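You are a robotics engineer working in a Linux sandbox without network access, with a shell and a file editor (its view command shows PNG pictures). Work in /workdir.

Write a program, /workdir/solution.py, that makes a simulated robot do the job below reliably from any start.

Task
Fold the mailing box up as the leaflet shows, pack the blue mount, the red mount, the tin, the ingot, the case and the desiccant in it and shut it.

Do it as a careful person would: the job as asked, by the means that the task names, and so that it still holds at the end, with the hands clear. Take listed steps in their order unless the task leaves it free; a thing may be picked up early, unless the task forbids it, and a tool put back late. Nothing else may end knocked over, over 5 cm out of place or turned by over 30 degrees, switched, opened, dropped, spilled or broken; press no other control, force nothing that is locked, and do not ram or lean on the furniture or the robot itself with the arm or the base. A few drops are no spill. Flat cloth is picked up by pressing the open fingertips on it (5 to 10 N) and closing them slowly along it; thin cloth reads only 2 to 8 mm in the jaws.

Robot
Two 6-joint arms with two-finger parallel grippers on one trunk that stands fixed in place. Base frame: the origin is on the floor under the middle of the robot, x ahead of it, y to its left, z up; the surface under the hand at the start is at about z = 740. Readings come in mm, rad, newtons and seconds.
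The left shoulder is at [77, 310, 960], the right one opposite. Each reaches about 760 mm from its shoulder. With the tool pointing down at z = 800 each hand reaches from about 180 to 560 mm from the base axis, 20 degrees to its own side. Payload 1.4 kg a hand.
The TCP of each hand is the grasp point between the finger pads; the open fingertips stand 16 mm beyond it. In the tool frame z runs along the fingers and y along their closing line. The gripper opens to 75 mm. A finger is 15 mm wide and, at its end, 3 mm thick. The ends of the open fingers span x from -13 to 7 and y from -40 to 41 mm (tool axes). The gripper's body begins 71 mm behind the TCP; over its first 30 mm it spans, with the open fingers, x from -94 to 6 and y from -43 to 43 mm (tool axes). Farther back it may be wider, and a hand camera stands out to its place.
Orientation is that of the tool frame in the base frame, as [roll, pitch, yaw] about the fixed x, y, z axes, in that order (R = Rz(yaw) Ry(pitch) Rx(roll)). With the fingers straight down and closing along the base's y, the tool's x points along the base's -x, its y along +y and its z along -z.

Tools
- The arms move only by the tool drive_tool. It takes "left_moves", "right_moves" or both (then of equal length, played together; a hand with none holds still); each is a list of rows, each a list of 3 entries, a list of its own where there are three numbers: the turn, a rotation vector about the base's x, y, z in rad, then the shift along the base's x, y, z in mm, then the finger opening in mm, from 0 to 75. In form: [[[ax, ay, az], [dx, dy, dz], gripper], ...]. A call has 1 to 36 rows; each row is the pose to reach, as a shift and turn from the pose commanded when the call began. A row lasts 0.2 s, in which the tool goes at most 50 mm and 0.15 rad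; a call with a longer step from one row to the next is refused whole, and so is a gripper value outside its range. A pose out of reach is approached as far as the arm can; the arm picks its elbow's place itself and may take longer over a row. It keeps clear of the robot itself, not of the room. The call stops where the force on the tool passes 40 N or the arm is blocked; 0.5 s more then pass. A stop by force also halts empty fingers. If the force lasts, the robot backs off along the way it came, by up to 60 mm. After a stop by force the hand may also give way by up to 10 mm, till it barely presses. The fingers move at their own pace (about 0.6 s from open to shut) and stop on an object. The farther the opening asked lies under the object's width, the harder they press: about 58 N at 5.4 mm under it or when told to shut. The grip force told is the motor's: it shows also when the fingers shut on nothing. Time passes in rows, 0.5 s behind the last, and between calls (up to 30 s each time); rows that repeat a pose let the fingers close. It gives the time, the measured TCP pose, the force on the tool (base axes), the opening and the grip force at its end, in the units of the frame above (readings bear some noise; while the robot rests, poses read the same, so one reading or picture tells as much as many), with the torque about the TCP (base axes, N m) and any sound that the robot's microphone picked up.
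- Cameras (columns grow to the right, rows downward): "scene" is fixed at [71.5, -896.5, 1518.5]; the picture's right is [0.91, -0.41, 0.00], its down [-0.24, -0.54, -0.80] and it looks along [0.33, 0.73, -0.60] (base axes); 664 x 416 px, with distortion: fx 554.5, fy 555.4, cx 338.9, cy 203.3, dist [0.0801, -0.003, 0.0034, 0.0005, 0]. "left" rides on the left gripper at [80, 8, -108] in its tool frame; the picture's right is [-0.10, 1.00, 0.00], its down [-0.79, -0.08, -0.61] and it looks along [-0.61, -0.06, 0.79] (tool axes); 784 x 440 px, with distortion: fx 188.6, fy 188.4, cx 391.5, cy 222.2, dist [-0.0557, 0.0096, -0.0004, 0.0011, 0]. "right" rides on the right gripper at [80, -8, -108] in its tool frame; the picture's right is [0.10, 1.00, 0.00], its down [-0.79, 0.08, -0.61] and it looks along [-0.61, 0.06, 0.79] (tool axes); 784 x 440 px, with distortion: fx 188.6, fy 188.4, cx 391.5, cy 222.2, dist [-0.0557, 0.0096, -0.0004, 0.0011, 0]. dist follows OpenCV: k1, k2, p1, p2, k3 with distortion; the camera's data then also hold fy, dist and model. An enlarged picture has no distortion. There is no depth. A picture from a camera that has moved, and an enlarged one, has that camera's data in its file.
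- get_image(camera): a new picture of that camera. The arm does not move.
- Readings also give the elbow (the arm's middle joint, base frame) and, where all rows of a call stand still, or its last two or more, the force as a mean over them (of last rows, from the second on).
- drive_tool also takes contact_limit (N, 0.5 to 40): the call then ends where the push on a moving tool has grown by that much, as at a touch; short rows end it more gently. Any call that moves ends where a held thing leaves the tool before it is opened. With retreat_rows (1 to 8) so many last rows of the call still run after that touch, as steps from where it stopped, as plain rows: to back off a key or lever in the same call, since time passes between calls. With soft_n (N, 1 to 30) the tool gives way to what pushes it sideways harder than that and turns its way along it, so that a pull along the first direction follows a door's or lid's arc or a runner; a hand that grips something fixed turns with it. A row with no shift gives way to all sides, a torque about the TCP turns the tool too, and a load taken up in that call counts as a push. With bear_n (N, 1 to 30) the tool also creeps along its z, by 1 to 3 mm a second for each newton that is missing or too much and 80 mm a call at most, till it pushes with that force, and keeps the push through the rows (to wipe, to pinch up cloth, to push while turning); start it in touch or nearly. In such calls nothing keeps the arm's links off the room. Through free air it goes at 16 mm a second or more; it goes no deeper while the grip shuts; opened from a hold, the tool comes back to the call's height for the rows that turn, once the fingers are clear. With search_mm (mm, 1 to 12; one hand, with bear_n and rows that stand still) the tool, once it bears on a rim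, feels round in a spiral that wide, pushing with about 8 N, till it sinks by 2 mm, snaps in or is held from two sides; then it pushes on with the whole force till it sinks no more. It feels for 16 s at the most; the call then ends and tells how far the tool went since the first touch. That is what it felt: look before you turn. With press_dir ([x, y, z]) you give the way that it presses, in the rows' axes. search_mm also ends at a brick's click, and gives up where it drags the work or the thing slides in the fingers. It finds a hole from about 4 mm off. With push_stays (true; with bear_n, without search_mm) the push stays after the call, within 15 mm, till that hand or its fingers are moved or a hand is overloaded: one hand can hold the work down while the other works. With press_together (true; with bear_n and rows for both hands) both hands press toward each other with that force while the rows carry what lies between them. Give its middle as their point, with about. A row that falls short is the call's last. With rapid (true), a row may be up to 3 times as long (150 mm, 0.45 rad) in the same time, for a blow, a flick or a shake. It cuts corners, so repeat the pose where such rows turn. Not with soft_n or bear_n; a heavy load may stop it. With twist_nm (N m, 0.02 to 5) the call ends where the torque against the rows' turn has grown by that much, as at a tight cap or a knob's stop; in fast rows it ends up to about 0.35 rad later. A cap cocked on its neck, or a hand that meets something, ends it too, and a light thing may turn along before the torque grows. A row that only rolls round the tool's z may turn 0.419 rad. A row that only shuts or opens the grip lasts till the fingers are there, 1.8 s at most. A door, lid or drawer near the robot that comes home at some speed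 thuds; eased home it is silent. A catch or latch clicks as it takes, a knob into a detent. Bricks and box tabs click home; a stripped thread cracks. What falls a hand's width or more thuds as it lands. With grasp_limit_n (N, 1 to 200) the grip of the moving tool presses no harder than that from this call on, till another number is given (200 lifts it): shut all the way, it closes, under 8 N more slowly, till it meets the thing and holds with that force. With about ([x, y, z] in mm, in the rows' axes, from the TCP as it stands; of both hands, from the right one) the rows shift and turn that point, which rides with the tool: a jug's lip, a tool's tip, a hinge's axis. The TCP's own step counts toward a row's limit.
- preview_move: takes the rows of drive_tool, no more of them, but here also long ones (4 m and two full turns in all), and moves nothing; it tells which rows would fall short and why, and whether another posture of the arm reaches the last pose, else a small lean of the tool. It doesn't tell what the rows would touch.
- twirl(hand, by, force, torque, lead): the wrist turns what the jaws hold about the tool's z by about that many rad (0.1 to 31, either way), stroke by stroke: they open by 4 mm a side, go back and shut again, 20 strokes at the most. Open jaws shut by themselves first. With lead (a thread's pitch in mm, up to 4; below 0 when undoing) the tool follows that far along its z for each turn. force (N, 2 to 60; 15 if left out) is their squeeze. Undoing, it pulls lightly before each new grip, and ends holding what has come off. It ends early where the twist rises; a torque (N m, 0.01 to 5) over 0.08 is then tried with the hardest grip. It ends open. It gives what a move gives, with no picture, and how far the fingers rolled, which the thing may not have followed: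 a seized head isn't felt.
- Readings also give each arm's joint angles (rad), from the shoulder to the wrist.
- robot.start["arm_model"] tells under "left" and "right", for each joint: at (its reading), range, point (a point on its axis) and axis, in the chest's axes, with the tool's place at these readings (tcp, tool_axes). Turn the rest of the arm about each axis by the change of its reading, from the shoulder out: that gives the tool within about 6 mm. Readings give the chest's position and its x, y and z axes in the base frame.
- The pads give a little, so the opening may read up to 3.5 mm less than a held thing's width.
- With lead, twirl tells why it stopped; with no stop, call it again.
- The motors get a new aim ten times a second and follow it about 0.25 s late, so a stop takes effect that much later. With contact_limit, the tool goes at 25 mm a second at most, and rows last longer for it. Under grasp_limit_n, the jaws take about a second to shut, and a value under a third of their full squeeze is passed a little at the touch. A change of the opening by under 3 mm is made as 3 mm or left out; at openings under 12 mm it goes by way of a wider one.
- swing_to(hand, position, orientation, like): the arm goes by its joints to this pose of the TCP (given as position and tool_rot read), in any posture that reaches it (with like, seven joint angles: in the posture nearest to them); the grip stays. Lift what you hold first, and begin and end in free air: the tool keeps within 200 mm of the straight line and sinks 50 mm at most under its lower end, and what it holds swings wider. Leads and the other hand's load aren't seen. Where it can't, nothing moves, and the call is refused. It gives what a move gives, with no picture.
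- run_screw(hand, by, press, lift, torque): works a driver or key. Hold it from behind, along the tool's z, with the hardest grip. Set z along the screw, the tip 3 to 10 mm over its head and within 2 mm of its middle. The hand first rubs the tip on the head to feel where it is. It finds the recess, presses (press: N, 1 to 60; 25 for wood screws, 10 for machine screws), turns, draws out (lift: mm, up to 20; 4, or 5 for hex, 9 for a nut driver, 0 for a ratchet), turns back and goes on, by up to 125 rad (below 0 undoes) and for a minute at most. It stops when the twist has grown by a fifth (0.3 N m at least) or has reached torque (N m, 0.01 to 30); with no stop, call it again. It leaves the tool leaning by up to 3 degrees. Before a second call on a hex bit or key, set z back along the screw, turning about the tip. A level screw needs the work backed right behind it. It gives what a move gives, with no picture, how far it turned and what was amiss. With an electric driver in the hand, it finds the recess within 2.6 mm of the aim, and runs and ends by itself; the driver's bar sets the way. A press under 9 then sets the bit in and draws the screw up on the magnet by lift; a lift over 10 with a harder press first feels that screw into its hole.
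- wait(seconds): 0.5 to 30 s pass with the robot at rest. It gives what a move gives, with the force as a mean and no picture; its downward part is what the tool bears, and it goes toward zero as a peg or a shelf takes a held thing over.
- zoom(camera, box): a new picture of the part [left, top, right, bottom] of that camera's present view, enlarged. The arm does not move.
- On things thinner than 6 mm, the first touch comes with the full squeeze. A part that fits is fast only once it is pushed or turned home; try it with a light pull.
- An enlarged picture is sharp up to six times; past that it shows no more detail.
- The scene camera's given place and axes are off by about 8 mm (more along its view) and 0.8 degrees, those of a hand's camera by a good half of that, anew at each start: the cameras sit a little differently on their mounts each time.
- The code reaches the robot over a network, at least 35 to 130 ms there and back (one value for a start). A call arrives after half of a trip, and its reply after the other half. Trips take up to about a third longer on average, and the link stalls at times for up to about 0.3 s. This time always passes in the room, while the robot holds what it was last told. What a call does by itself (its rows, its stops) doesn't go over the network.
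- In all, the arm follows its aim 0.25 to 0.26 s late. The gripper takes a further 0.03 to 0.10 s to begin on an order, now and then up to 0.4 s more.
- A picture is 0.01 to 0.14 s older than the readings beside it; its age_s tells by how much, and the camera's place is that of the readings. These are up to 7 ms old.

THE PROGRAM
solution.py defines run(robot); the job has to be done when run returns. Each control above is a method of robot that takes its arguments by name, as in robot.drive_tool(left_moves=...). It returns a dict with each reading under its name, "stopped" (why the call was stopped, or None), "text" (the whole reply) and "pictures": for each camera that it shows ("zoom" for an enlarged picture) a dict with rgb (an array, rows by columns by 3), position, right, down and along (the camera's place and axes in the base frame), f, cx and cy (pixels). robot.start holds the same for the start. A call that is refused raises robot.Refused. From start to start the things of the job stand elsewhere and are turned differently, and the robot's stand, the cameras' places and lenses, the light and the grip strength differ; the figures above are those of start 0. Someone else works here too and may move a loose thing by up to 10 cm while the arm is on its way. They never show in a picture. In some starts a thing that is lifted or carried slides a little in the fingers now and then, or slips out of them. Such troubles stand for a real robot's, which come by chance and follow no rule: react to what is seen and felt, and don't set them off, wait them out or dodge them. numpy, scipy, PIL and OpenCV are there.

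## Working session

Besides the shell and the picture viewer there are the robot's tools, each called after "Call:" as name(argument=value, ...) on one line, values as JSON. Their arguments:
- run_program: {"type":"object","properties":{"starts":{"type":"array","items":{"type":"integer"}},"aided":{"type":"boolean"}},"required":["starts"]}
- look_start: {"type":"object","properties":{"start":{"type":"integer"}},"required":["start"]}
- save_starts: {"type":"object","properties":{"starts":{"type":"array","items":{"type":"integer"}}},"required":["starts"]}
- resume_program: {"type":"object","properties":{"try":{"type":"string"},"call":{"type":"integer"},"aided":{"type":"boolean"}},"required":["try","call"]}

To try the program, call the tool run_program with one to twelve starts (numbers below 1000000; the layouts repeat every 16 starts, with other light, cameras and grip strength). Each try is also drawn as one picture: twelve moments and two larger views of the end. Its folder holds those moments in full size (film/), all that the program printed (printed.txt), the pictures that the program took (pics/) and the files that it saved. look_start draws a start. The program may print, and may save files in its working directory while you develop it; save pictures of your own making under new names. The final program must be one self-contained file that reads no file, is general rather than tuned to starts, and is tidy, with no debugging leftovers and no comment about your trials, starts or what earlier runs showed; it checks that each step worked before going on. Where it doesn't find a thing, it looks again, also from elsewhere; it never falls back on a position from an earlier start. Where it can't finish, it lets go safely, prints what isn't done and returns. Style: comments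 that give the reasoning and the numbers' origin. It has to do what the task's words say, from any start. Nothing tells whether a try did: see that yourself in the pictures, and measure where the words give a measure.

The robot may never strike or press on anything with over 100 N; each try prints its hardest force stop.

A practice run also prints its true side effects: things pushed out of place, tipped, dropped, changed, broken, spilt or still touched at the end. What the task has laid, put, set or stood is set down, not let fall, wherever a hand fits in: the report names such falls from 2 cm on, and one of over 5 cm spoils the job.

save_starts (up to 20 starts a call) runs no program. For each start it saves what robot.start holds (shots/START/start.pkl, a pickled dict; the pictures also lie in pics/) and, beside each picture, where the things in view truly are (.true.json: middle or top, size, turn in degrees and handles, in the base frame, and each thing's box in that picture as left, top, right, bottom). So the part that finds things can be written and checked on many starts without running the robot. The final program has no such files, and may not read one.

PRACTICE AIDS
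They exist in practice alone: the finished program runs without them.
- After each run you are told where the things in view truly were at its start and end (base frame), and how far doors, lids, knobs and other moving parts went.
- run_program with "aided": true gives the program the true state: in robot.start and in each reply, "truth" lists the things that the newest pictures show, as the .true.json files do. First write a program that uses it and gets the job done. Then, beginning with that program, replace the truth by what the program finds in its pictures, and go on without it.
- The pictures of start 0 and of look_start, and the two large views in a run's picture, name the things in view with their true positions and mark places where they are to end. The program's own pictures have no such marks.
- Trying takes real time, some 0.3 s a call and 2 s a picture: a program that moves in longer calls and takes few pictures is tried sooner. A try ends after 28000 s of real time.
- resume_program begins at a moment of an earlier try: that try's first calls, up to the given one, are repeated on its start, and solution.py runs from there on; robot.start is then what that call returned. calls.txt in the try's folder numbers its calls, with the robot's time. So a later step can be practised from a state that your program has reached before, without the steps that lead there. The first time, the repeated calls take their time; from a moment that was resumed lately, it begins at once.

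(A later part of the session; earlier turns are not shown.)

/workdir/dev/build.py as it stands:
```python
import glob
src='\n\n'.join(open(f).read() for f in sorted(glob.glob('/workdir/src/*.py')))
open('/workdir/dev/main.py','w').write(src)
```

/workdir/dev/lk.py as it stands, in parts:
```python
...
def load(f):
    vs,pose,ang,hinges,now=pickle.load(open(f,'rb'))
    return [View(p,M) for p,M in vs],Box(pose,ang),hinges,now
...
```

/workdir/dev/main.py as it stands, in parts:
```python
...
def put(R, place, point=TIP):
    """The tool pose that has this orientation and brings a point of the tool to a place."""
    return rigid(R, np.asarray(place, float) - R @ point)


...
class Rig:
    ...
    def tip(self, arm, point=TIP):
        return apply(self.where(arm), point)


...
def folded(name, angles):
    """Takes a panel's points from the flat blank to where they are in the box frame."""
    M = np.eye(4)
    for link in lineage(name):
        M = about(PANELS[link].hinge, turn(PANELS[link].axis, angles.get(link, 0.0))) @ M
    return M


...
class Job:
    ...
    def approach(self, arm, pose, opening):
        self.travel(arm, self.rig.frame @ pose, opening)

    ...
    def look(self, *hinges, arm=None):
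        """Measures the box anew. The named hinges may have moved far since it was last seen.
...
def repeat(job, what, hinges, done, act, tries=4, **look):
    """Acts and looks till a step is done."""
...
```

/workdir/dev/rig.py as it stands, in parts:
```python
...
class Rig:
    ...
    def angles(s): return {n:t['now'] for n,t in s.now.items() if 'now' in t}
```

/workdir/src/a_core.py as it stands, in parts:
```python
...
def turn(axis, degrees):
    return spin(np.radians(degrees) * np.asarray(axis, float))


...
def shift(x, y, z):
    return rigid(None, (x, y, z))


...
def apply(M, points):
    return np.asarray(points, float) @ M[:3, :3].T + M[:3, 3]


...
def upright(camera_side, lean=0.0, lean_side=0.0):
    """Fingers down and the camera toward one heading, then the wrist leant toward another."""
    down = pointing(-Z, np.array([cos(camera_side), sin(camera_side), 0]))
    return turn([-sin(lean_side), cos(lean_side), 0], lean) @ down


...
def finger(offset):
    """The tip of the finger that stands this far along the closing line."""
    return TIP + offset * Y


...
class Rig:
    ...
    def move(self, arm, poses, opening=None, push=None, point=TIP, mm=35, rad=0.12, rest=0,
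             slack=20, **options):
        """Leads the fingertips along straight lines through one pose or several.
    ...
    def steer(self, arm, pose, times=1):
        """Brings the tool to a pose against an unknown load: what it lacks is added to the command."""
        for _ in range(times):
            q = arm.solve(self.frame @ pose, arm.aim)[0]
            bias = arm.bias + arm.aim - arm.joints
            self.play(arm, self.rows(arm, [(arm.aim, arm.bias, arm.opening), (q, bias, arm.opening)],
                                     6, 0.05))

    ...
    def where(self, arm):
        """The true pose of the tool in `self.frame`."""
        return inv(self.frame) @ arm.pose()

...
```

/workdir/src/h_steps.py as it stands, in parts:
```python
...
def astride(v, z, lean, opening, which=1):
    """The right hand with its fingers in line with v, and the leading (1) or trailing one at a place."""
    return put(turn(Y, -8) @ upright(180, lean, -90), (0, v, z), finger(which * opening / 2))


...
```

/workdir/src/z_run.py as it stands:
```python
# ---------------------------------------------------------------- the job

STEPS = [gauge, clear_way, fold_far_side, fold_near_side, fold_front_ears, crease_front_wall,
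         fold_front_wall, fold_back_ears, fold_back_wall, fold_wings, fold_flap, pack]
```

View /workdir/runs/059_start7/film.png

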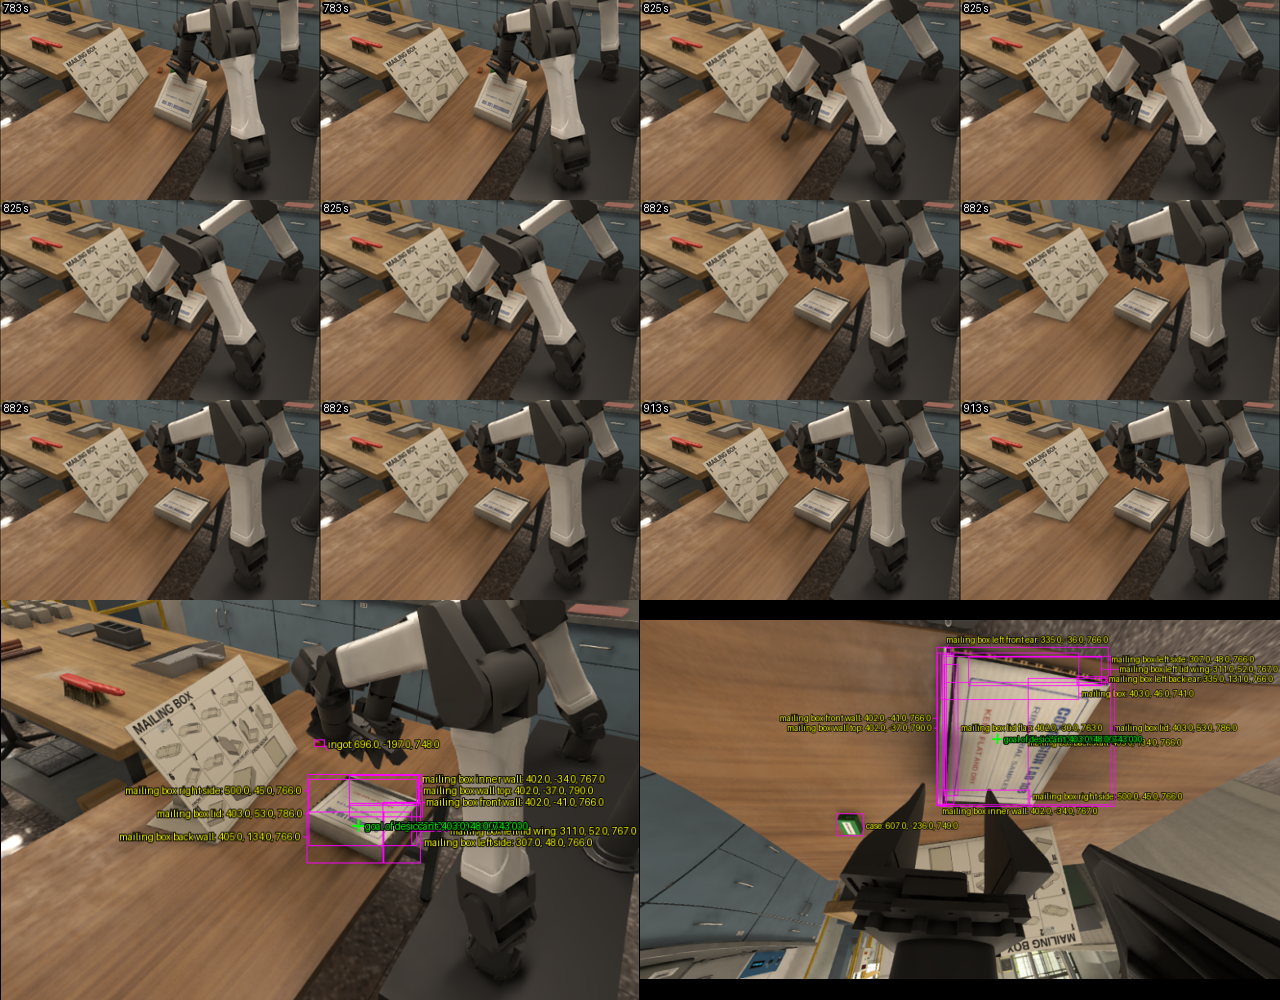

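```bash
cd /workdir && for r in 055 056 057 058; do echo == $r; head -c 100 runs/${r}_start7/log.txt | head -1 | cut -c1-20; wc -l < runs/${r}_start7/log.txt; done; cat runs/058_start7/log.txt | sed 's/  */ /g' | cut -c1-200 | tail -75
```

```text
== 055
[468] go l at[402.3 
33
== 056
[368] go r at[ 328.4
66
== 057
[429] go l at[400.6 
61
== 058
[431] go l at[399.1 
59
[431] go l at[399.1 75.1 826.1] err[ 3.6 -6.6 6.1] [-1.8 -1.1 -0. ] F[4.4, -2.4, 1.2] o0.0 
[432] go r at[402.3 -91.2 909.8] err[1. 0. 1.6] [-0. -0.1 0.1] F[2.8, -0.1, 1.2] o55.9 
[433] go r at[398.3 -26.4 892.6] err[-2. -1.4 2.7] [0.2 0.5 0.4] F[-6.3, -3.0, -0.2] o55.9 
[434] go r at[401.7 -19.8 883.2] err[ 1.5 -0.3 4.1] [0.5 0.1 0.3] F[-2.9, -3.3, 1.7] o55.9 
[434] tip right [ 1.6 -82.9 112.1] o 55.9 grip 0.0
[435] touch {'near back ear': 89.4, 'back wall': 87.3, 'lid': 75.1} [402, 48, 741] 0.0
[436] go r at[398.5 -16.3 864.4] err[ 1.1 -1. 2. ] [-0.1 -0.2 0. ] F[0.0, -0.2, 1.3] o55.9 
[436] tip right [ -1.7 -79.6 93.4] o 55.9 grip 0.0 [ 0. -82.9 94.4]
[437] hold {} [402, 48, 741] 0.0
[438] go l at[404.6 206.9 859. ] err[-1.5 -0.1 0.7] [ 0.3 -0. -0.2] F[-8.8, -2.6, -1.0] o0.0 
[439] go l at[408.2 173.6 768.4] err[2.7 1.7 3. ] [ 0.3 -0.3 -0.2] F[-0.2, 1.4, 2.9] o60.2 
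[440] go l at[407.4 152.3 766.5] err[1.7 2.7 1.3] [0.1 0.1 0.1] F[1.7, 1.9, 3.8] o60.2 
[440] tip left [ 1.8 95.3 19.2] o 60.2 grip 0.0
[441] behind {'back wall': 85.0, 'lid': 73.2, 'flap': 51.6} [403, 48, 741] 0.0
[442] go l at[405.4 151.7 764.3] err[1.4 4.9 0.4] [0.5 0.6 0.4] F[0.2, 3.0, -0.3] o60.2 r at[399.5 -17.6 861.8] err[ 0.4 -0.7 4. ] [0.4 0.2 0.3] F[-1.7, -0.6, 1.3] o55.9 
[443] go l at[404.4 150.5 762.6] err[ 0.2 5.8 -2.3] [0.9 0.6 0.6] F[0.1, 1.6, 0.1] o60.2 r at[398.8 -18.2 859.5] err[-1.1 -1. 3.6] [0.4 0.5 0.2] F[1.5, 0.6, 3.2] o55.9 
[443] tip left [-1.2 93.5 15.3] o 60.2 grip 0.1 [ 0. -1.5 -0.1]
[443] tip right [ -1.6 -81.8 88.6] o 55.9 grip 0.6 [ 0. -81.5 89. ] [ 0.5 0.9 -1.8]
[444] (21, 70) {'flap': 54.9} [403, 47, 741] 0.0
[445] go l at[404.4 150.6 762.9] err[-1.1 6.8 -4.6] [1.1 0.6 0.7] F[0.8, 0.6, -0.5] o60.2 r at[398.6 -18.6 851.5] err[-2.7 -4. 0.5] [-0.3 0.9 0. ] F[-6.4, -3.6, -0.2] o55.9 
[446] go l at[403.9 150.5 763.9] err[-2.8 7.7 -6. ] [1.4 0.8 0.7] F[-0.3, 0.8, -1.5] o60.2 r at[398.8 -17.7 852. ] err[-4. -6. -2.1] [-1. 1.2 -0.4] F[-2.8, -2.8, 0.2] o55.9 
[446] tip left [-1.8 93.5 16.6] o 60.2 grip 0.1 [ 0.2 -1.3 1.3]
[446] tip right [ -1.6 -81.7 81.3] o 55.9 grip 0.0 [ 0. -79.4 83.7] [ 0.6 1.5 -0.8]
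[447] (20, 78) {'lid': 75.8, 'flap': 57.5} [403, 47, 741] 0.0
[448] go l at[405.3 150.5 765.7] err[-3.2 8.6 -5.6] [1.7 1.1 0.6] F[-1.5, 1.8, -0.9] o60.2 r at[399.3 -15.3 850.1] err[-4.8 -8.3 -1.9] [-1.4 1.6 -0.5] F[-1.0, -1.5, 3.9] o55.9 
[449] go l at[406.6 150.1 765.1] err[-2.3 9.1 -5.8] [2. 1. 0.9] F[-0.6, 3.7, -0.2] o60.2 r at[399.5 -14.3 850.4] err[-5.3 -9.7 -1.4] [-1.8 1.7 -0.6] F[-3.3, -3.9, 0.6] o55.9 
[449] tip left [ 1. 93.1 17.9] o 60.2 grip 0.1 [ 0.2 -1.9 0.9]
[449] tip right [ -0.7 -78.3 79.7] o 55.9 grip 0.6 [ 0. -76.8 79. ] [ 0.9 2.8 -2.1]
[450] (19, 86) {'flap': 66.6} [403, 46, 741] 0.0
[451] go l at[406.7 150.3 765.1] err[-1.2 9.8 -5.9] [2.2 0.7 1. ] F[0.4, 1.2, -0.5] o60.2 r at[399.7 -11.8 846.7] err[ -5.7 -11. -3.5] [-2. 1.9 -0.4] F[7.7, 0.4, 0.0] o56.1 
[452] go l at[405.8 150.4 765.5] err[-1.1 10.6 -5.7] [2.2 0.5 1. ] F[3.3, 1.9, -4.1] o60.2 r at[399.7 -11.9 846.5] err[ -6. -12.5 -5.8] [-2.2 2.1 -0.4] F[-3.6, -3.2, 0.7] o56.1 
[452] tip left [ 0.1 93.3 18.3] o 60.2 grip 0.1 [ 0.1 -2.4 0.6]
[452] tip right [ -0.5 -75.9 75.7] o 56.1 grip 1.1 [ 0. -74.3 77.9] [ 0.7 2.8 -0.8]
[453] (19, 92) {'flap': 73.8} [403, 46, 741] 0.0
[454] go l at[405.8 150.4 765.1] err[-1. 11.4 -5.8] [2.3 0.4 1. ] F[0.2, 2.5, -0.6] o60.2 r at[400. -9. 847.9] err[ -6. -12.6 -4.7] [-2.5 2.2 -0.4] F[-4.3, -4.5, 1.1] o56.1 
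[455] go l at[405.5 150.1 765.5] err[-1.2 12. -5.5] [2.5 0.6 1.1] F[-0.8, 3.0, -0.5] o60.2 r at[400.5 -8.7 847.6] err[ -5.6 -12.3 -3.9] [-2.6 1.9 -0.4] F[0.3, -3.0, 1.8] o56.1 
[455] tip left [-0.2 93.1 18.2] o 60.2 grip 0.1 [ 0.2 -2.9 0.2]
[455] tip right [ 0.5 -72.7 76.7] o 56.1 grip 0.7 [ 0. -72.9 75.9] [ 0.8 3.2 -1.7]
[456] (18.5, 96) {'flap': 80.1} [404, 46, 741] 0.0
[457] go l at[405.5 150.1 765.4] err[-1.3 12.5 -5.4] [2.6 0.8 1.2] F[2.6, 2.0, 2.4] o60.2 r at[400.6 -8.7 846.8] err[ -5. -11.9 -2.4] [-2.6 1.8 -0.5] F[-1.9, -2.9, 2.7] o56.1 
[458] go l at[405.6 149.9 765.4] err[-1.4 12.8 -5.2] [2.7 0.9 1.3] F[0.9, 4.5, 1.3] o60.2 r at[400.4 -8.6 844.6] err[ -4.6 -11.4 -3.2] [-2.5 1.5 -0.5] F[0.8, -2.1, 6.1] o56.1 
[458] tip left [-0.1 92.8 18.1] o 60.2 grip 0.1 [ 0.3 -3.2 -0.1]
[458] tip right [ 0.5 -72.6 73.7] o 56.1 grip 0.8 [ 0. -73.1 74.5] [ 0.7 3.1 -1.8]
[459] (18, 96) {'flap': 81.5} [404, 46, 741] 0.0
[460] go l at[405.5 149.9 765.4] err[-1.5 13.1 -5.1] [2.8 1. 1.3] F[-0.4, 3.0, -1.4] o60.2 r at[400.5 -9.5 836.6] err[ -4.1 -10.8 -3.2] [-2.4 1.5 -0.6] F[-0.5, -2.1, 3.0] o56.1 
[461] go l at[405.7 149.9 765.3] err[-1.5 13.4 -5. ] [2.9 1.1 1.4] F[-1.1, 2.7, 1.1] o60.2 r at[400.6 -9.5 836.8] err[ -3.6 -10.2 -3.1] [-2.3 1.5 -0.7] F[-0.4, -2.5, 2.5] o56.1 
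[461] tip left [ 0. 92.8 18. ] o 60.2 grip 0.0 [ 0.3 -3.5 -0.4]
[461] tip right [ 0.5 -73.5 66. ] o 56.1 grip 1.5 [ 0. -74.2 66. ] [ 0.6 2.7 -1.5]
[462] (15, 96) {'lid': 78.2, 'flap': 82.8} [404, 46, 741] 0.0
[463] go l at[406.1 150. 765.1] err[-1. 13.8 -5.2] [3. 1. 1.2] F[-6.5, 1.7, 1.9] o60.2 r at[400.6 -10.3 830.5] err[-2.9 -9.8 -0.6] [-2.2 1.2 -0.6] F[-1.5, -2.9, 3.4] o56.1 
[464] go l at[406.3 149.7 765.2] err[-0.5 14. -5.2] [3. 0.8 1.3] F[2.0, 2.9, 0.0] o60.2 r at[400.8 -10.5 830.2] err[-2.2 -9.6 1.7] [-1.8 1.1 -0.6] F[0.1, -2.5, 4.5] o55.9 
[464] tip left [ 0.7 92.6 18. ] o 60.2 grip 0.1 [ 0.2 -3.6 -0.3]
[464] tip right [ 0.8 -74.4 59.5] o 55.9 grip 0.6 [ 0. -74.8 57.4] [ 0.8 3.4 -3.4]
[465] (12, 96) {'lid': 79.6} [404, 46, 741] 0.0
[466] go l at[405.5 149.7 764.6] err[-0.7 14.1 -5.8] [3.1 0.7 1.4] F[1.6, 3.2, 0.4] o60.2 r at[401.5 -10.6 826.4] err[-0.7 -9.4 3. ] [-1.6 0.8 -0.6] F[-8.7, -7.6, 4.0] o55.9 
[467] go l at[405.1 149.7 764.7] err[-1.2 14.2 -6.4] [3.1 0.7 1.4] F[0.9, 2.7, -1.6] o60.2 r at[401.6 -10.6 826.6] err[ 0.9 -9.2 4.6] [-1.2 0.5 -0.8] F[-1.1, -3.2, 2.5] o55.9 
[467] tip left [-0.6 92.6 17.5] o 60.2 grip 0.0 [ 0.2 -3.5 0.2]
[467] tip right [ 1.6 -74.7 55.9] o 55.9 grip 0.8 [ 0. -75. 54.5] [ 0.6 3.7 -4.2]
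[468] (11, 96) {'flap': 86.0} [404, 46, 741] 0.0
```

```bash
cd /workdir && cat runs/056_start7/log.txt | sed 's/  */ /g' | cut -c1-150 | head -52; grep -n "angle\|now" runs/059_start7/printed.txt | head -3; python3 - <<'EOF'
import pickle
d=pickle.load(open('/workdir/runs/059_start7/states.pkl','rb'))
print(type(d), list(d)[:5] if hasattr(d,'keys') else len(d))
EOF
```

```text
[368] go r at[ 328.4 -299.1 927.9] err[-1.6 0.9 -2.1] [0.3 0.2 0.3] F[-6.2, -0.2, -3.5] o70.6 
[369] go l at[398.7 458.1 783.8] err[2.7 3.2 5. ] [ 0.2 -0.6 0.2] F[2.3, 3.2, 1.7] o3.6 
[370] tip left [ 2.2 297.4 29.4] o 3.6 grip 6.2
[371] leaned {'flap': 88.6} [399, 172, 781] 0.0
[372] go l at[397.9 482.8 779.6] err[ 0.7 -1.5 3.9] [ 0. -0.1 0.4] F[-9.7, -9.7, 2.2] o2.0 
[373] go l at[402. 372.3 777.5] err[1.3 2.5 0.1] [-0.3 -0.5 0.1] F[2.1, 3.1, -2.3] o2.0 
[374] go l at[402.5 331. 876.3] err[ 1.7 1.5 -2.6] [-0.1 -0.6 -0. ] F[8.5, 2.8, 0.4] o2.0 
[375] go l at[402.1 330.7 876.2] err[ 1.3 1.2 -2.7] [-0.3 -0.4 -0.1] F[2.6, 1.1, 0.5] o25.0 
[376] go l at[399.4 335.3 919.1] err[-1.6 -0.8 -2.2] [-0.3 0.1 -0. ] F[-1.1, -1.4, -2.2] o25.0 
[377] released {'flap': 50.7} [403, 50, 741] 0.0
[378] go l at[329.8 450.5 948.7] err[-0.2 0.5 -1.3] [-0.4 0.2 0.1] F[10.5, 2.5, 2.0] o25.0 
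[379] go r at[ 485.6 -380.7 862.9] err[-0.4 -0.5 2.3] [ 0.2 -0.4 0. ] F[-12.1, 2.2, -1.6] o70.6 
[380] go r at[ 487.7 -381. 764.3] err[ 1.8 -1.6 4.2] [ 0.2 -0.3 -0. ] F[-10.3, 2.2, 2.4] o70.6 
[381] go r at[ 487.1 -380.2 761.9] err[ 1.2 -0.8 1.8] [-0. -0.2 0.1] F[-2.1, 0.3, 1.6] o46.2 
[381] tip right [ 80.2 -428. 5.7] o 46.2 grip 26.2
[382] go r at[ 485.4 -378.8 853.8] err[-0.6 1.4 -6.8] [0.1 0.6 0.1] F[9.6, -1.6, -2.4] o46.2 
[383] go r at[351.8 95.6 868.9] err[-0.6 -0.5 -0.3] [ 0.2 0.3 -0. ] F[-7.9, -11.6, -2.5] o46.2 
[384] go r at[352.1 98.5 773.1] err[-0.1 0.9 4.2] [ 0.3 0.1 -0. ] F[4.5, 6.6, 3.3] o46.2 
[385] go r at[351.9 98.6 773.2] err[-0.3 1. 4.3] [ 0.2 0. -0.1] F[-0.9, -1.4, 1.0] o58.1 
[386] go r at[352.5 95.5 864.8] err[ 0.1 -0.6 -4.4] [-0.1 0.4 -0.2] F[7.9, 11.8, -0.3] o58.1 
[387] tin {} [403, 50, 741] 0.0
[388] go r at[ 406.9 -307.4 863.5] err[ 0.7 -1. 1.3] [ 0.4 -0.5 -0.1] F[2.2, 0.8, 0.8] o62.2 
[389] go r at[ 408.2 -307. 763.1] err[ 2.3 -1.5 1.7] [ 0.2 -0.4 -0.1] F[0.3, 0.5, 3.2] o62.2 
[390] go r at[ 408.2 -306.4 763.2] err[ 2.3 -0.9 1.8] [ 0.4 -0.5 -0.1] F[1.1, 0.4, 1.9] o36.6 
[390] tip right [ 1.4 -352.8 5.8] o 36.6 grip 21.3
[391] go r at[ 405.1 -305. 858.4] err[-1.1 1.4 -3.8] [0.3 0.4 0.1] F[-3.7, -1.1, -3.4] o36.6 
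[392] go r at[404.1 97.9 871.3] err[1.7 1.2 2. ] [ 0.3 -0.1 -0.2] F[5.0, 6.3, 1.8] o36.6 
[393] go r at[403.2 98.6 775.7] err[0.9 0.4 6.6] [ 0.4 0. -0.1] F[-2.1, -1.1, 3.9] o36.6 
[394] go r at[403.9 99.2 773. ] err[1.6 1. 3.9] [ 0.4 0. -0.2] F[-0.4, 0.7, 1.6] o47.4 
[395] go r at[401.3 97.1 863.9] err[-1.1 0.4 -5.4] [-0.2 0.5 0. ] F[10.0, 10.8, -0.2] o47.4 
[396] desiccant {} [403, 50, 741] 0.0
[397] go r at[ 506.2 -272.3 862.2] err[0. 1.5 0.8] [ 0.2 -0.4 -0.1] F[-12.4, 0.0, -2.7] o63.6 
[398] go r at[ 506.7 -272.7 763.2] err[0.5 0.1 2.2] [ 0.3 -0.1 -0.2] F[-13.7, -0.2, 1.7] o63.6 
[399] go r at[ 507.1 -272.2 762.2] err[0.9 0.6 1.2] [ 0.2 -0. 0.2] F[2.3, -0.2, 0.9] o38.8 
[399] tip right [ 101.1 -321.2 5.2] o 38.8 grip 21.3
[400] go r at[ 505.1 -273.1 854.1] err[-1.1 0.7 -7.3] [0.1 0.7 0.2] F[-7.5, -0.4, -3.0] o38.8 
[401] go r at[452.1 96.8 869.9] err[-0.2 -0.5 0.4] [-0. 0.5 -0.4] F[-12.2, -12.6, -2.0] o38.8 
[402] go r at[453.4 98.4 776.2] err[ 1. -0.4 6.9] [ 0.1 0.3 -0.1] F[-4.0, -3.8, 3.7] o38.8 
[403] go r at[452.9 98.9 774.8] err[0.5 0.1 5.5] [0.3 0.3 0. ] F[0.2, 0.9, 0.8] o49.8 
[404] go r at[451.4 96.7 865. ] err[-0.9 -0.6 -4.5] [-0.1 0.4 -0. ] F[-10.9, -11.1, -2.4] o49.8 
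[405] red mount {} [403, 50, 741] 0.0
[406] go r at[ 379.9 -188.6 862.1] err[ 2.2 0.2 -1.4] [-0. 0.1 -0.1] F[7.6, 3.5, 0.0] o63.8 
[407] go r at[ 378.4 -186.9 763.2] err[1. 0.9 0.6] [ 0.2 -0.3 0.2] F[-6.3, -2.3, 3.9] o63.8 
[408] go r at[ 377.5 -187.4 762.3] err[ 0.1 0.4 -0.3] [ 0.1 -0. -0. ] F[1.5, 0.7, 0.5] o38.2 
[408] tip right [ -28.9 -235.3 3.7] o 38.2 grip 26.3
[409] go r at[ 376.4 -188.7 858.8] err[-1.3 0.1 -4.7] [-0.1 0.5 0.1] F[0.5, 0.8, -4.8] o38.2 
[410] go r at[354.1 26.2 868.3] err[0.4 1.1 0.3] [ 0.5 -0.2 -0.2] F[7.4, 7.0, 1.3] o38.2 
[411] go r at[354.3 27.7 770. ] err[0.8 1.2 2.5] [ 0.5 -0.2 -0.2] F[5.2, 4.9, 0.0] o38.2 
[412] go r at[354.6 26.9 769.4] err[1.1 0.4 1.9] [ 0.3 0.1 -0.3] F[-1.4, -2.3, 0.5] o50.3 
[413] go r at[353. 23.8 865. ] err[-0.7 -1.3 -3. ] [-0.2 0.4 -0.2] F[1.2, 1.2, -1.2] o50.3 
[414] blue mount {} [403, 50, 741] 0.0
[415] go r at[400.7 -31.9 838.8] err[-0.5 1.3 -3.6] [0.1 0.8 0.3] F[3.5, 2.5, 2.3] o35.4 
<class 'dict'> [0, 1, 2, 3, 4]
```

```bash
cd /workdir && cat runs/056_start7/log.txt | sed 's/  */ /g' | cut -c1-150 | tail -15;  cat runs/057_start7/log.txt | sed 's/  */ /g' | cut -c1-150 | head -4; ls tmp/*.py dev/*.py | tr '\n' ' '
```

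```text
[415] go r at[400.7 -31.9 838.8] err[-0.5 1.3 -3.6] [0.1 0.8 0.3] F[3.5, 2.5, 2.3] o35.4 
[416] go r at[402.2 -30.8 785.5] err[1.1 1.7 3.6] [ 0.4 -0.1 0.2] F[0.2, 0.4, 1.2] o35.4 
[417] go r at[401.7 -31.4 783. ] err[0.6 1.1 1.1] [ 0.2 -0.1 0.1] F[2.6, 2.6, 0.6] o8.8 
[418] go r at[401.4 -32. 781.8] err[ 7.9 6.7 13.5] [ 1.6 -1.8 -0. ] F[-9.3, -5.9, 5.8] o8.8 
[418] tip right [ 0.4 -82.7 21.9] o 8.8 grip 32.6
[419] go l at[396. 337.7 934.2] err[-1.9 1.8 1. ] [0.2 0.1 0.2] F[4.1, 4.8, 1.6] o60.0 
[420] go l at[397.8 318.4 864.2] err[0.5 2.1 1.5] [ 0.5 -0.3 0.1] F[0.2, 0.9, 2.3] o60.0 
[421] go l at[398.7 122.6 958.3] err[-0.8 3.2 -0.8] [ 0.4 -0.2 0.2] F[-6.9, 5.3, -5.0] o60.0 
[422] 90 {'inner wall': 99.7, 'lid': 6.8} [403, 48, 742] 0.0
[423] go r at[401.3 -30.5 783.5] err[0.2 2. 1.6] [ 0.3 -0.3 0.2] F[8.7, 7.6, -0.9] o8.8 
[424] go r at[400.8 -32.5 783.5] err[-0.3 0. 1.6] [0. 0.1 0. ] F[-2.1, -1.6, -0.2] o34.9 
[425] go r at[399.9 -34.5 840.3] err[-1.3 -1.3 -2.1] [0. 0.1 0. ] F[-0.4, 0.5, -0.6] o34.9 
[426] go r at[ 387.9 -261. 895.5] err[-0.3 -0.6 -1.5] [-0.2 0.1 -0.1] F[-4.8, 0.9, -2.6] o34.9 
[427] go l at[400.5 2.6 908.2] err[0.5 4.2 3.6] [-0.1 -0.3 -0.2] F[6.8, -3.9, 2.5] o60.0 
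[428] 140 {'lid': 47.9} [403, 48, 741] 0.0
[429] go l at[400.6 31.8 851.3] err[ 2.6 -4.2 7.3] [-1.2 -0.5 0.1] F[0.3, 0.2, 2.7] o0.0 
[429] tip left [ -1.8 -23.6 101.7] o 0.0 grip 37.5
[430] shut {'lid': 66.1} [403, 47, 741] 0.0
[431] go r at[ 404.5 -129.5 870. ] err[ 1.7 -1.7 1.2] [-0.5 -0.5 -0.2] F[-3.5, 0.0, 0.0] o25.8 
dev/bench.py dev/box.py dev/build.py dev/c7.py dev/cam.py dev/cfg.py dev/draw.py dev/ed.py dev/exp.py dev/flat.py dev/kin.py dev/lk.py dev/lkb.py dev/main.py dev/mont.py dev/off.py dev/plan.py dev/prim.py dev/rig.py dev/steps.py tmp/cal.py tmp/cal2.py tmp/carve.py tmp/coll.py tmp/coll2.py tmp/coll3.py tmp/e1.py tmp/e2.py tmp/e3.py tmp/geo.py tmp/leaf.py tmp/reach.py tmp/rect.py tmp/s1.py tmp/s2.py tmp/s3.py tmp/s4.py tmp/s5.py tmp/s6.py tmp/s7.py tmp/s8.py tmp/stiff.py tmp/stub.py tmp/t1.py tmp/t2.py tmp/t3.py tmp/t4.py tmp/t5.py tmp/t6.py tmp/t7.py tmp/t8.py tmp/t9.py tmp/top.py tmp/top2.py tmp/views.py tmp/views2.py tmp/w1.py tmp/w2.py tmp/w3.py tmp/w4.py tmp/w5.py 
```

```bash
cd /workdir && cat >> src/h_steps.py <<'EOF'


def on_lid(wall, lid, back, lean, opening):
    """The left hand with its rear fingertip on the lid's outside, `back` from the flap's crease."""
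    place = apply(folded('lid', {'back wall': wall, 'lid': lid}), (0, 297.6 - back, 0))
    return put(turn(Y, -15) @ upright(180, lean, 90), place, finger(opening / 2))


def sweep_lid(job):
    """The left hand brings the lid over, and holds it with the flap just above the front wall."""
    rig, wall, lid = job.rig, job.box.angles['back wall'], job.box.angles['lid']

    def behind(wall, lid):
        return on_lid(wall, lid, 14, np.interp(wall + lid, [30, 90, 140], [35, 20, 12]), 70)

    # Till the lid is upright the push would shift the box, so the right hand holds its front wall.
    held, grip = wall + lid < 80, astride(-83.3, 22, 0, 0)
    if held:
        job.approach(job.right, shift(0, 0, 45) @ grip, 35)
        rig.move(job.right, grip, mm=20)
        rig.move(job.right, [grip, grip], 0, push=[None, -5 * Z], rest=3)
    job.approach(job.left, behind(wall, lid) @ shift(0, 13, -60), 70)
    rig.move(job.left, [behind(wall, lid) @ shift(0, 13, 0)] + [behind(a, lid) for a in np.linspace(wall, 90, 7)],
             mm=22)
    if held:
        rig.move(job.right, grip, 35, rest=1)
        rig.move(job.right, [shift(0, 0, 45) @ grip, astride(-190, 110, 30, 0)])
    rig.move(job.left, [behind(87, a) for a in np.linspace(lid, max(lid, 53), 7)[1:]], mm=22)
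    rig.move(job.left, on_lid(87, 68, 85, 30, 0), [0], -2 * Z, mm=12)
    job.box.angles.update({'back wall': 87, 'lid': 68})


def tuck_flap(job):
    """One finger of the right hand folds the flap under, and the other presses the lid after it."""
    rig, arm = job.rig, job.right

    def on_flap(lid, flap):
        place = apply(folded('flap', {'back wall': 87, 'lid': lid, 'flap': flap}), (0, 297.6 + 26, 0))
        return astride(*place[1:], 30, 56, -1)

    job.approach(arm, shift(0, -10, 20) @ on_flap(68, 51), 56)
    rig.move(arm, [on_flap(68, 51), on_flap(72, 56)], push=[None, -1.5 * Z], mm=10)
    # The left hand's shut fingers, set on the table, bear the push from behind.
    brace = put(turn(Y, -8) @ upright(180, 14, 90), (0, 97, 0))
    rig.move(job.left, [shift(0, 25, 95) @ brace, shift(0, 15, 12) @ brace, shift(0, 0, 5) @ brace], mm=25)
    rig.steer(job.left, shift(0, 0, 4) @ brace)
    rig.move(job.left, brace, push=-12 * Z, mm=5)
    for lid, flap, *push in ((73, 75, 1.8, -1.5), (74, 92, 3, -1.5), (75, 110, 3.7, -1.8), (80, 110, 3.7, -2.5)):
        rig.move(arm, on_flap(lid, flap), push=np.array([0, *push]), point=finger(-28), mm=5, rest=1)
        if flap > 100:
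            rig.steer(arm, on_flap(lid, flap))
    v, z = rig.tip(arm, finger(-28))[1:]
    rig.move(arm, astride(v, 58, 12, 56, -1), push=np.array([0, 3, -2]), point=finger(-28), rad=0.06)
    rig.move(arm, astride(-25, 62, 0, 56), push=-2 * Z, point=finger(28), mm=5, rad=0.06)
    rig.move(arm, astride(-25, 49, -12, 56), push=-2 * Z, point=finger(28), mm=5, rad=0.06, rest=2)
    rig.move(arm, shift(0, 0, 30) @ rig.where(arm), mm=8)
    rig.move(job.left, [brace, shift(0, 20, 20) @ brace], mm=15)
    job.box.angles.update({'back wall': 87, 'lid': 92, 'flap': 84, 'near wing': 90, 'far wing': 90})


def shut(job):
    def act():
        sweep_lid(job)
        tuck_flap(job)

    job.look('back wall', 'lid')
    repeat(job, 'the lid is not shut', ['back wall', 'lid'],
           lambda: job.box.angles['back wall'] + job.box.angles['lid'] > 175, act, 1)
EOF
sed -i 's/fold_flap, pack\]/fold_flap, pack, shut]/' src/z_run.py; python3 dev/build.py; cat > dev/cfg.py <<'EOF'
FILM=['sweep_lid','tuck_flap']
TOL=2
NEXT='end'
def steps(m,S,first): return S[first:]
EOF
```

```text
(no output)
```

Call:
resume_program(try="073_start14", call=639, aided=true)

```text
start 14: the program crashed; ended at 1151 s after 0 calls; force stops 0; side effects: none; picture: runs/075_start14/film.png
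truly, at the start (base frame, mm): mailing box middle [496.0, 235.0, 741.0], turned -31.0 degrees; blue mount middle [510.0, -25.0, 749.0], turned -134.0 degrees; mailing box inside top [496.0, 236.0, 743.0], turned -31.0 degrees; red mount middle [560.0, -333.0, 749.0], turned 117.0 degrees; tin middle [453.0, -270.0, 750.0], turned -53.0 degrees; ingot middle [656.0, -184.0, 748.0], turned 14.0 degrees; case middle [621.0, -110.0, 749.0], turned 127.0 degrees; desiccant middle [366.0, -188.0, 751.0], turned 14.0 degrees; mailing box left front ear middle [335.0, 199.0, 741.0], turned to -0.0 degrees (shut 90.0, open 0.0); mailing box inner wall middle [412.0, 93.0, 741.0], turned to 0.0 degrees (shut 90.0, open 0.0); mailing box wall top middle [425.0, 116.0, 741.0], turned to -0.0 degrees (shut 90.0, open 0.0); mailing box front wall middle [439.0, 139.0, 741.0], turned to -0.0 degrees (shut 90.0, open 0.0); mailing box left side middle [392.0, 296.0, 741.0], turned to 0.0 degrees (shut 90.0, open 0.0); mailing box right front ear middle [542.0, 77.0, 741.0], turned to -0.0 degrees (shut 90.0, open 0.0); mailing box right side middle [600.0, 173.0, 741.0], turned to 0.0 degrees (shut 90.0, open 0.0); mailing box left back ear middle [448.0, 391.0, 741.0], turned to 0.0 degrees (shut 90.0, open 0.0)
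truly, at the end (base frame, mm): mailing box middle [415.0, 33.0, 741.0], turned 14.0 degrees; blue mount middle [471.0, -157.0, 749.0], turned -148.0 degrees; mailing box inside top [414.0, 35.0, 743.0], turned 14.0 degrees; red mount middle [560.0, -333.0, 749.0], turned 117.0 degrees; tin middle [453.0, -270.0, 750.0], turned -53.0 degrees; ingot middle [656.0, -184.0, 748.0], turned 14.0 degrees; case middle [621.0, -110.0, 749.0], turned 127.0 degrees; desiccant middle [366.0, -188.0, 751.0], turned 14.0 degrees; mailing box right lid wing middle [458.0, 245.0, 820.0], turned to 88.8 degrees (shut 90.0, open 0.0); mailing box lid flap middle [348.0, 301.0, 859.0], turned to 53.5 degrees (shut 90.0, open 0.0); mailing box lid middle [366.0, 228.0, 802.0], turned to -1.1 degrees (shut 90.0, open 0.0); mailing box right back ear middle [462.0, 134.0, 766.0], turned to 83.4 degrees (shut 90.0, open 0.0); mailing box left lid wing middle [278.0, 201.0, 820.0], turned to 89.7 degrees (shut 90.0, open 0.0); mailing box back wall middle [389.0, 138.0, 753.0], turned to 28.6 degrees (shut 90.0, open 0.0); mailing box left back ear middle [327.0, 100.0, 765.0], turned to 84.6 degrees (shut 90.0, open 0.0); mailing box right side middle [509.0, 56.0, 766.0], turned to 88.7 degrees (shut 90.0, open 0.0)
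truly, parts that move: mailing box left front ear turns from 90 (shut) to 0 (open) degrees: -0 at the start, -0 to -0 on the way, -0 at the end; mailing box inner wall turns from 90 (shut) to 0 (open) degrees: 0 at the start, 0 to 98.3 on the way, 98.2 at the end; mailing box wall top turns from 90 (shut) to 0 (open) degrees: -0 at the start, -0 to 80.8 on the way, 80.8 at the end; mailing box front wall turns from 90 (shut) to 0 (open) degrees: -0 at the start, -0 to 89.5 on the way, 89.5 at the end; mailing box left side turns from 90 (shut) to 0 (open) degrees: 0 at the start, 0 to 90.2 on the way, 90 at the end; mailing box right front ear turns from 90 (shut) to 0 (open) degrees: -0 at the start, -0 to 89.6 on the way, 89.6 at the end; mailing box right side turns from 90 (shut) to 0 (open) degrees: 0 at the start, 0 to 88.7 on the way, 88.7 at the end; mailing box left back ear turns from 90 (shut) to 0 (open) degrees: 0 at the start, 0 to 89.2 on the way, 84.6 at the end
Traceback (most recent call last):
  File "solution.py", line 5, in run
    exp.run(robot)
    ~~~~~~~^^^^^^^
  File "/workdir/dev/exp.py", line 72, in run
    d=min(c,key=lambda d:np.abs(d[0].left.reading[:3,3]-robot.start['left_position']).sum()+np.abs(d[0].right.reading[:3,3]-robot.start['right_position']).sum()+abs(d[5]-robot.start['t']))
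ValueError: min() iterable argument is empty
```

```bash
cd /workdir && ls runs/073_start14/ck_*; sed -n '632,642p' runs/073_start14/calls.txt | cut -c1-150; tail -2 runs/073_start14/calls.txt | cut -c1-150; tail -3 runs/075_start14/calls.txt | cut -c1-150; head -3 runs/073_start14/calls.txt | cut -c1-200
```

```text
runs/073_start14/ck_fold_back_ears_418_733.6.pkl
runs/073_start14/ck_fold_back_wall_458_822.6.pkl
runs/073_start14/ck_fold_flap_618_1110.3.pkl
runs/073_start14/ck_fold_front_wall_373_673.0.pkl
runs/073_start14/ck_fold_wings_518_918.9.pkl
runs/073_start14/ck_pack_639_1152.5.pkl
632 1143.3 s wait
633 1143.3 s get_image
634 1146.3 s drive_tool
635 1147.4 s wait
636 1147.5 s get_image
637 1151.5 s drive_tool
638 1152.5 s wait
639 1152.6 s get_image
640 1157.7 s drive_tool
641 1159.1 s drive_tool
642 1160.2 s drive_tool
846 1456.9 s get_image
847 1457.4 s zoom
637 1149.4 s drive_tool
638 1150.5 s wait
639 1150.5 s get_image
1 1.2 s drive_tool
2 2.6 s drive_tool
3 3.6 s wait
```

```bash
cd /workdir && sed -i 's/TOL=2/TOL=8/' dev/cfg.py
```

```text
(no output)
```

Call:
resume_program(try="073_start14", call=639, aided=true)

```text
start 14: the program ran to its end; ended at 1666 s after 343 calls; force stops 0; side effects: none; picture: runs/076_start14/film.png
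truly, at the start (base frame, mm): mailing box middle [496.0, 235.0, 741.0], turned -31.0 degrees; blue mount middle [510.0, -25.0, 749.0], turned -134.0 degrees; mailing box inside top [496.0, 236.0, 743.0], turned -31.0 degrees; red mount middle [560.0, -333.0, 749.0], turned 117.0 degrees; tin middle [453.0, -270.0, 750.0], turned -53.0 degrees; ingot middle [656.0, -184.0, 748.0], turned 14.0 degrees; case middle [621.0, -110.0, 749.0], turned 127.0 degrees; desiccant middle [366.0, -188.0, 751.0], turned 14.0 degrees; mailing box left front ear middle [335.0, 199.0, 741.0], turned to -0.0 degrees (shut 90.0, open 0.0); mailing box inner wall middle [412.0, 93.0, 741.0], turned to 0.0 degrees (shut 90.0, open 0.0); mailing box wall top middle [425.0, 116.0, 741.0], turned to -0.0 degrees (shut 90.0, open 0.0); mailing box front wall middle [439.0, 139.0, 741.0], turned to -0.0 degrees (shut 90.0, open 0.0); mailing box left side middle [392.0, 296.0, 741.0], turned to 0.0 degrees (shut 90.0, open 0.0); mailing box right front ear middle [542.0, 77.0, 741.0], turned to -0.0 degrees (shut 90.0, open 0.0); mailing box right side middle [600.0, 173.0, 741.0], turned to 0.0 degrees (shut 90.0, open 0.0); mailing box left back ear middle [448.0, 391.0, 741.0], turned to 0.0 degrees (shut 90.0, open 0.0)
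truly, at the end (base frame, mm): mailing box middle [418.0, -67.0, 741.0], turned 25.0 degrees; blue mount middle [448.0, -5.0, 752.0], turned -108.0 degrees; mailing box inside top [417.0, -65.0, 743.0], turned 25.0 degrees; red mount middle [396.0, -32.0, 752.0], turned 173.0 degrees; tin middle [354.0, -48.0, 753.0], turned -44.0 degrees; ingot middle [477.0, -74.0, 751.0], turned 117.0 degrees; case middle [432.0, -87.0, 752.0], turned 115.0 degrees; desiccant middle [385.0, -113.0, 754.0], turned 24.0 degrees; mailing box wall top middle [453.0, -142.0, 790.0], turned to 81.1 degrees (shut 90.0, open 0.0); mailing box left side middle [330.0, -107.0, 766.0], turned to 89.9 degrees (shut 90.0, open 0.0); mailing box front wall middle [455.0, -145.0, 766.0], turned to 89.5 degrees (shut 90.0, open 0.0); mailing box inner wall middle [452.0, -139.0, 767.0], turned to 97.9 degrees (shut 90.0, open 0.0); mailing box left lid wing middle [298.0, -28.0, 860.0], turned to 89.5 degrees (shut 90.0, open 0.0); mailing box right lid wing middle [466.0, 50.0, 860.0], turned to 86.4 degrees (shut 90.0, open 0.0); mailing box lid flap middle [383.0, 9.0, 957.0], turned to 19.5 degrees (shut 90.0, open 0.0); mailing box right front ear middle [515.0, -114.0, 766.0], turned to 89.6 degrees (shut 90.0, open 0.0)
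truly, parts that move: mailing box left front ear turns from 90 (shut) to 0 (open) degrees: -0 at the start, -0 to -0 on the way, -0 at the end; mailing box inner wall turns from 90 (shut) to 0 (open) degrees: 0 at the start, 0 to 99.3 on the way, 97.9 at the end; mailing box wall top turns from 90 (shut) to 0 (open) degrees: -0 at the start, -0 to 81.2 on the way, 81.1 at the end; mailing box front wall turns from 90 (shut) to 0 (open) degrees: -0 at the start, -0 to 89.6 on the way, 89.5 at the end; mailing box left side turns from 90 (shut) to 0 (open) degrees: 0 at the start, 0 to 90 on the way, 89.9 at the end; mailing box right front ear turns from 90 (shut) to 0 (open) degrees: -0 at the start, -0 to 89.6 on the way, 89.6 at the end; mailing box right side turns from 90 (shut) to 0 (open) degrees: 0 at the start, 0 to 88.9 on the way, 88.9 at the end; mailing box left back ear turns from 90 (shut) to 0 (open) degrees: 0 at the start, 0 to 90 on the way, 87 at the end
```

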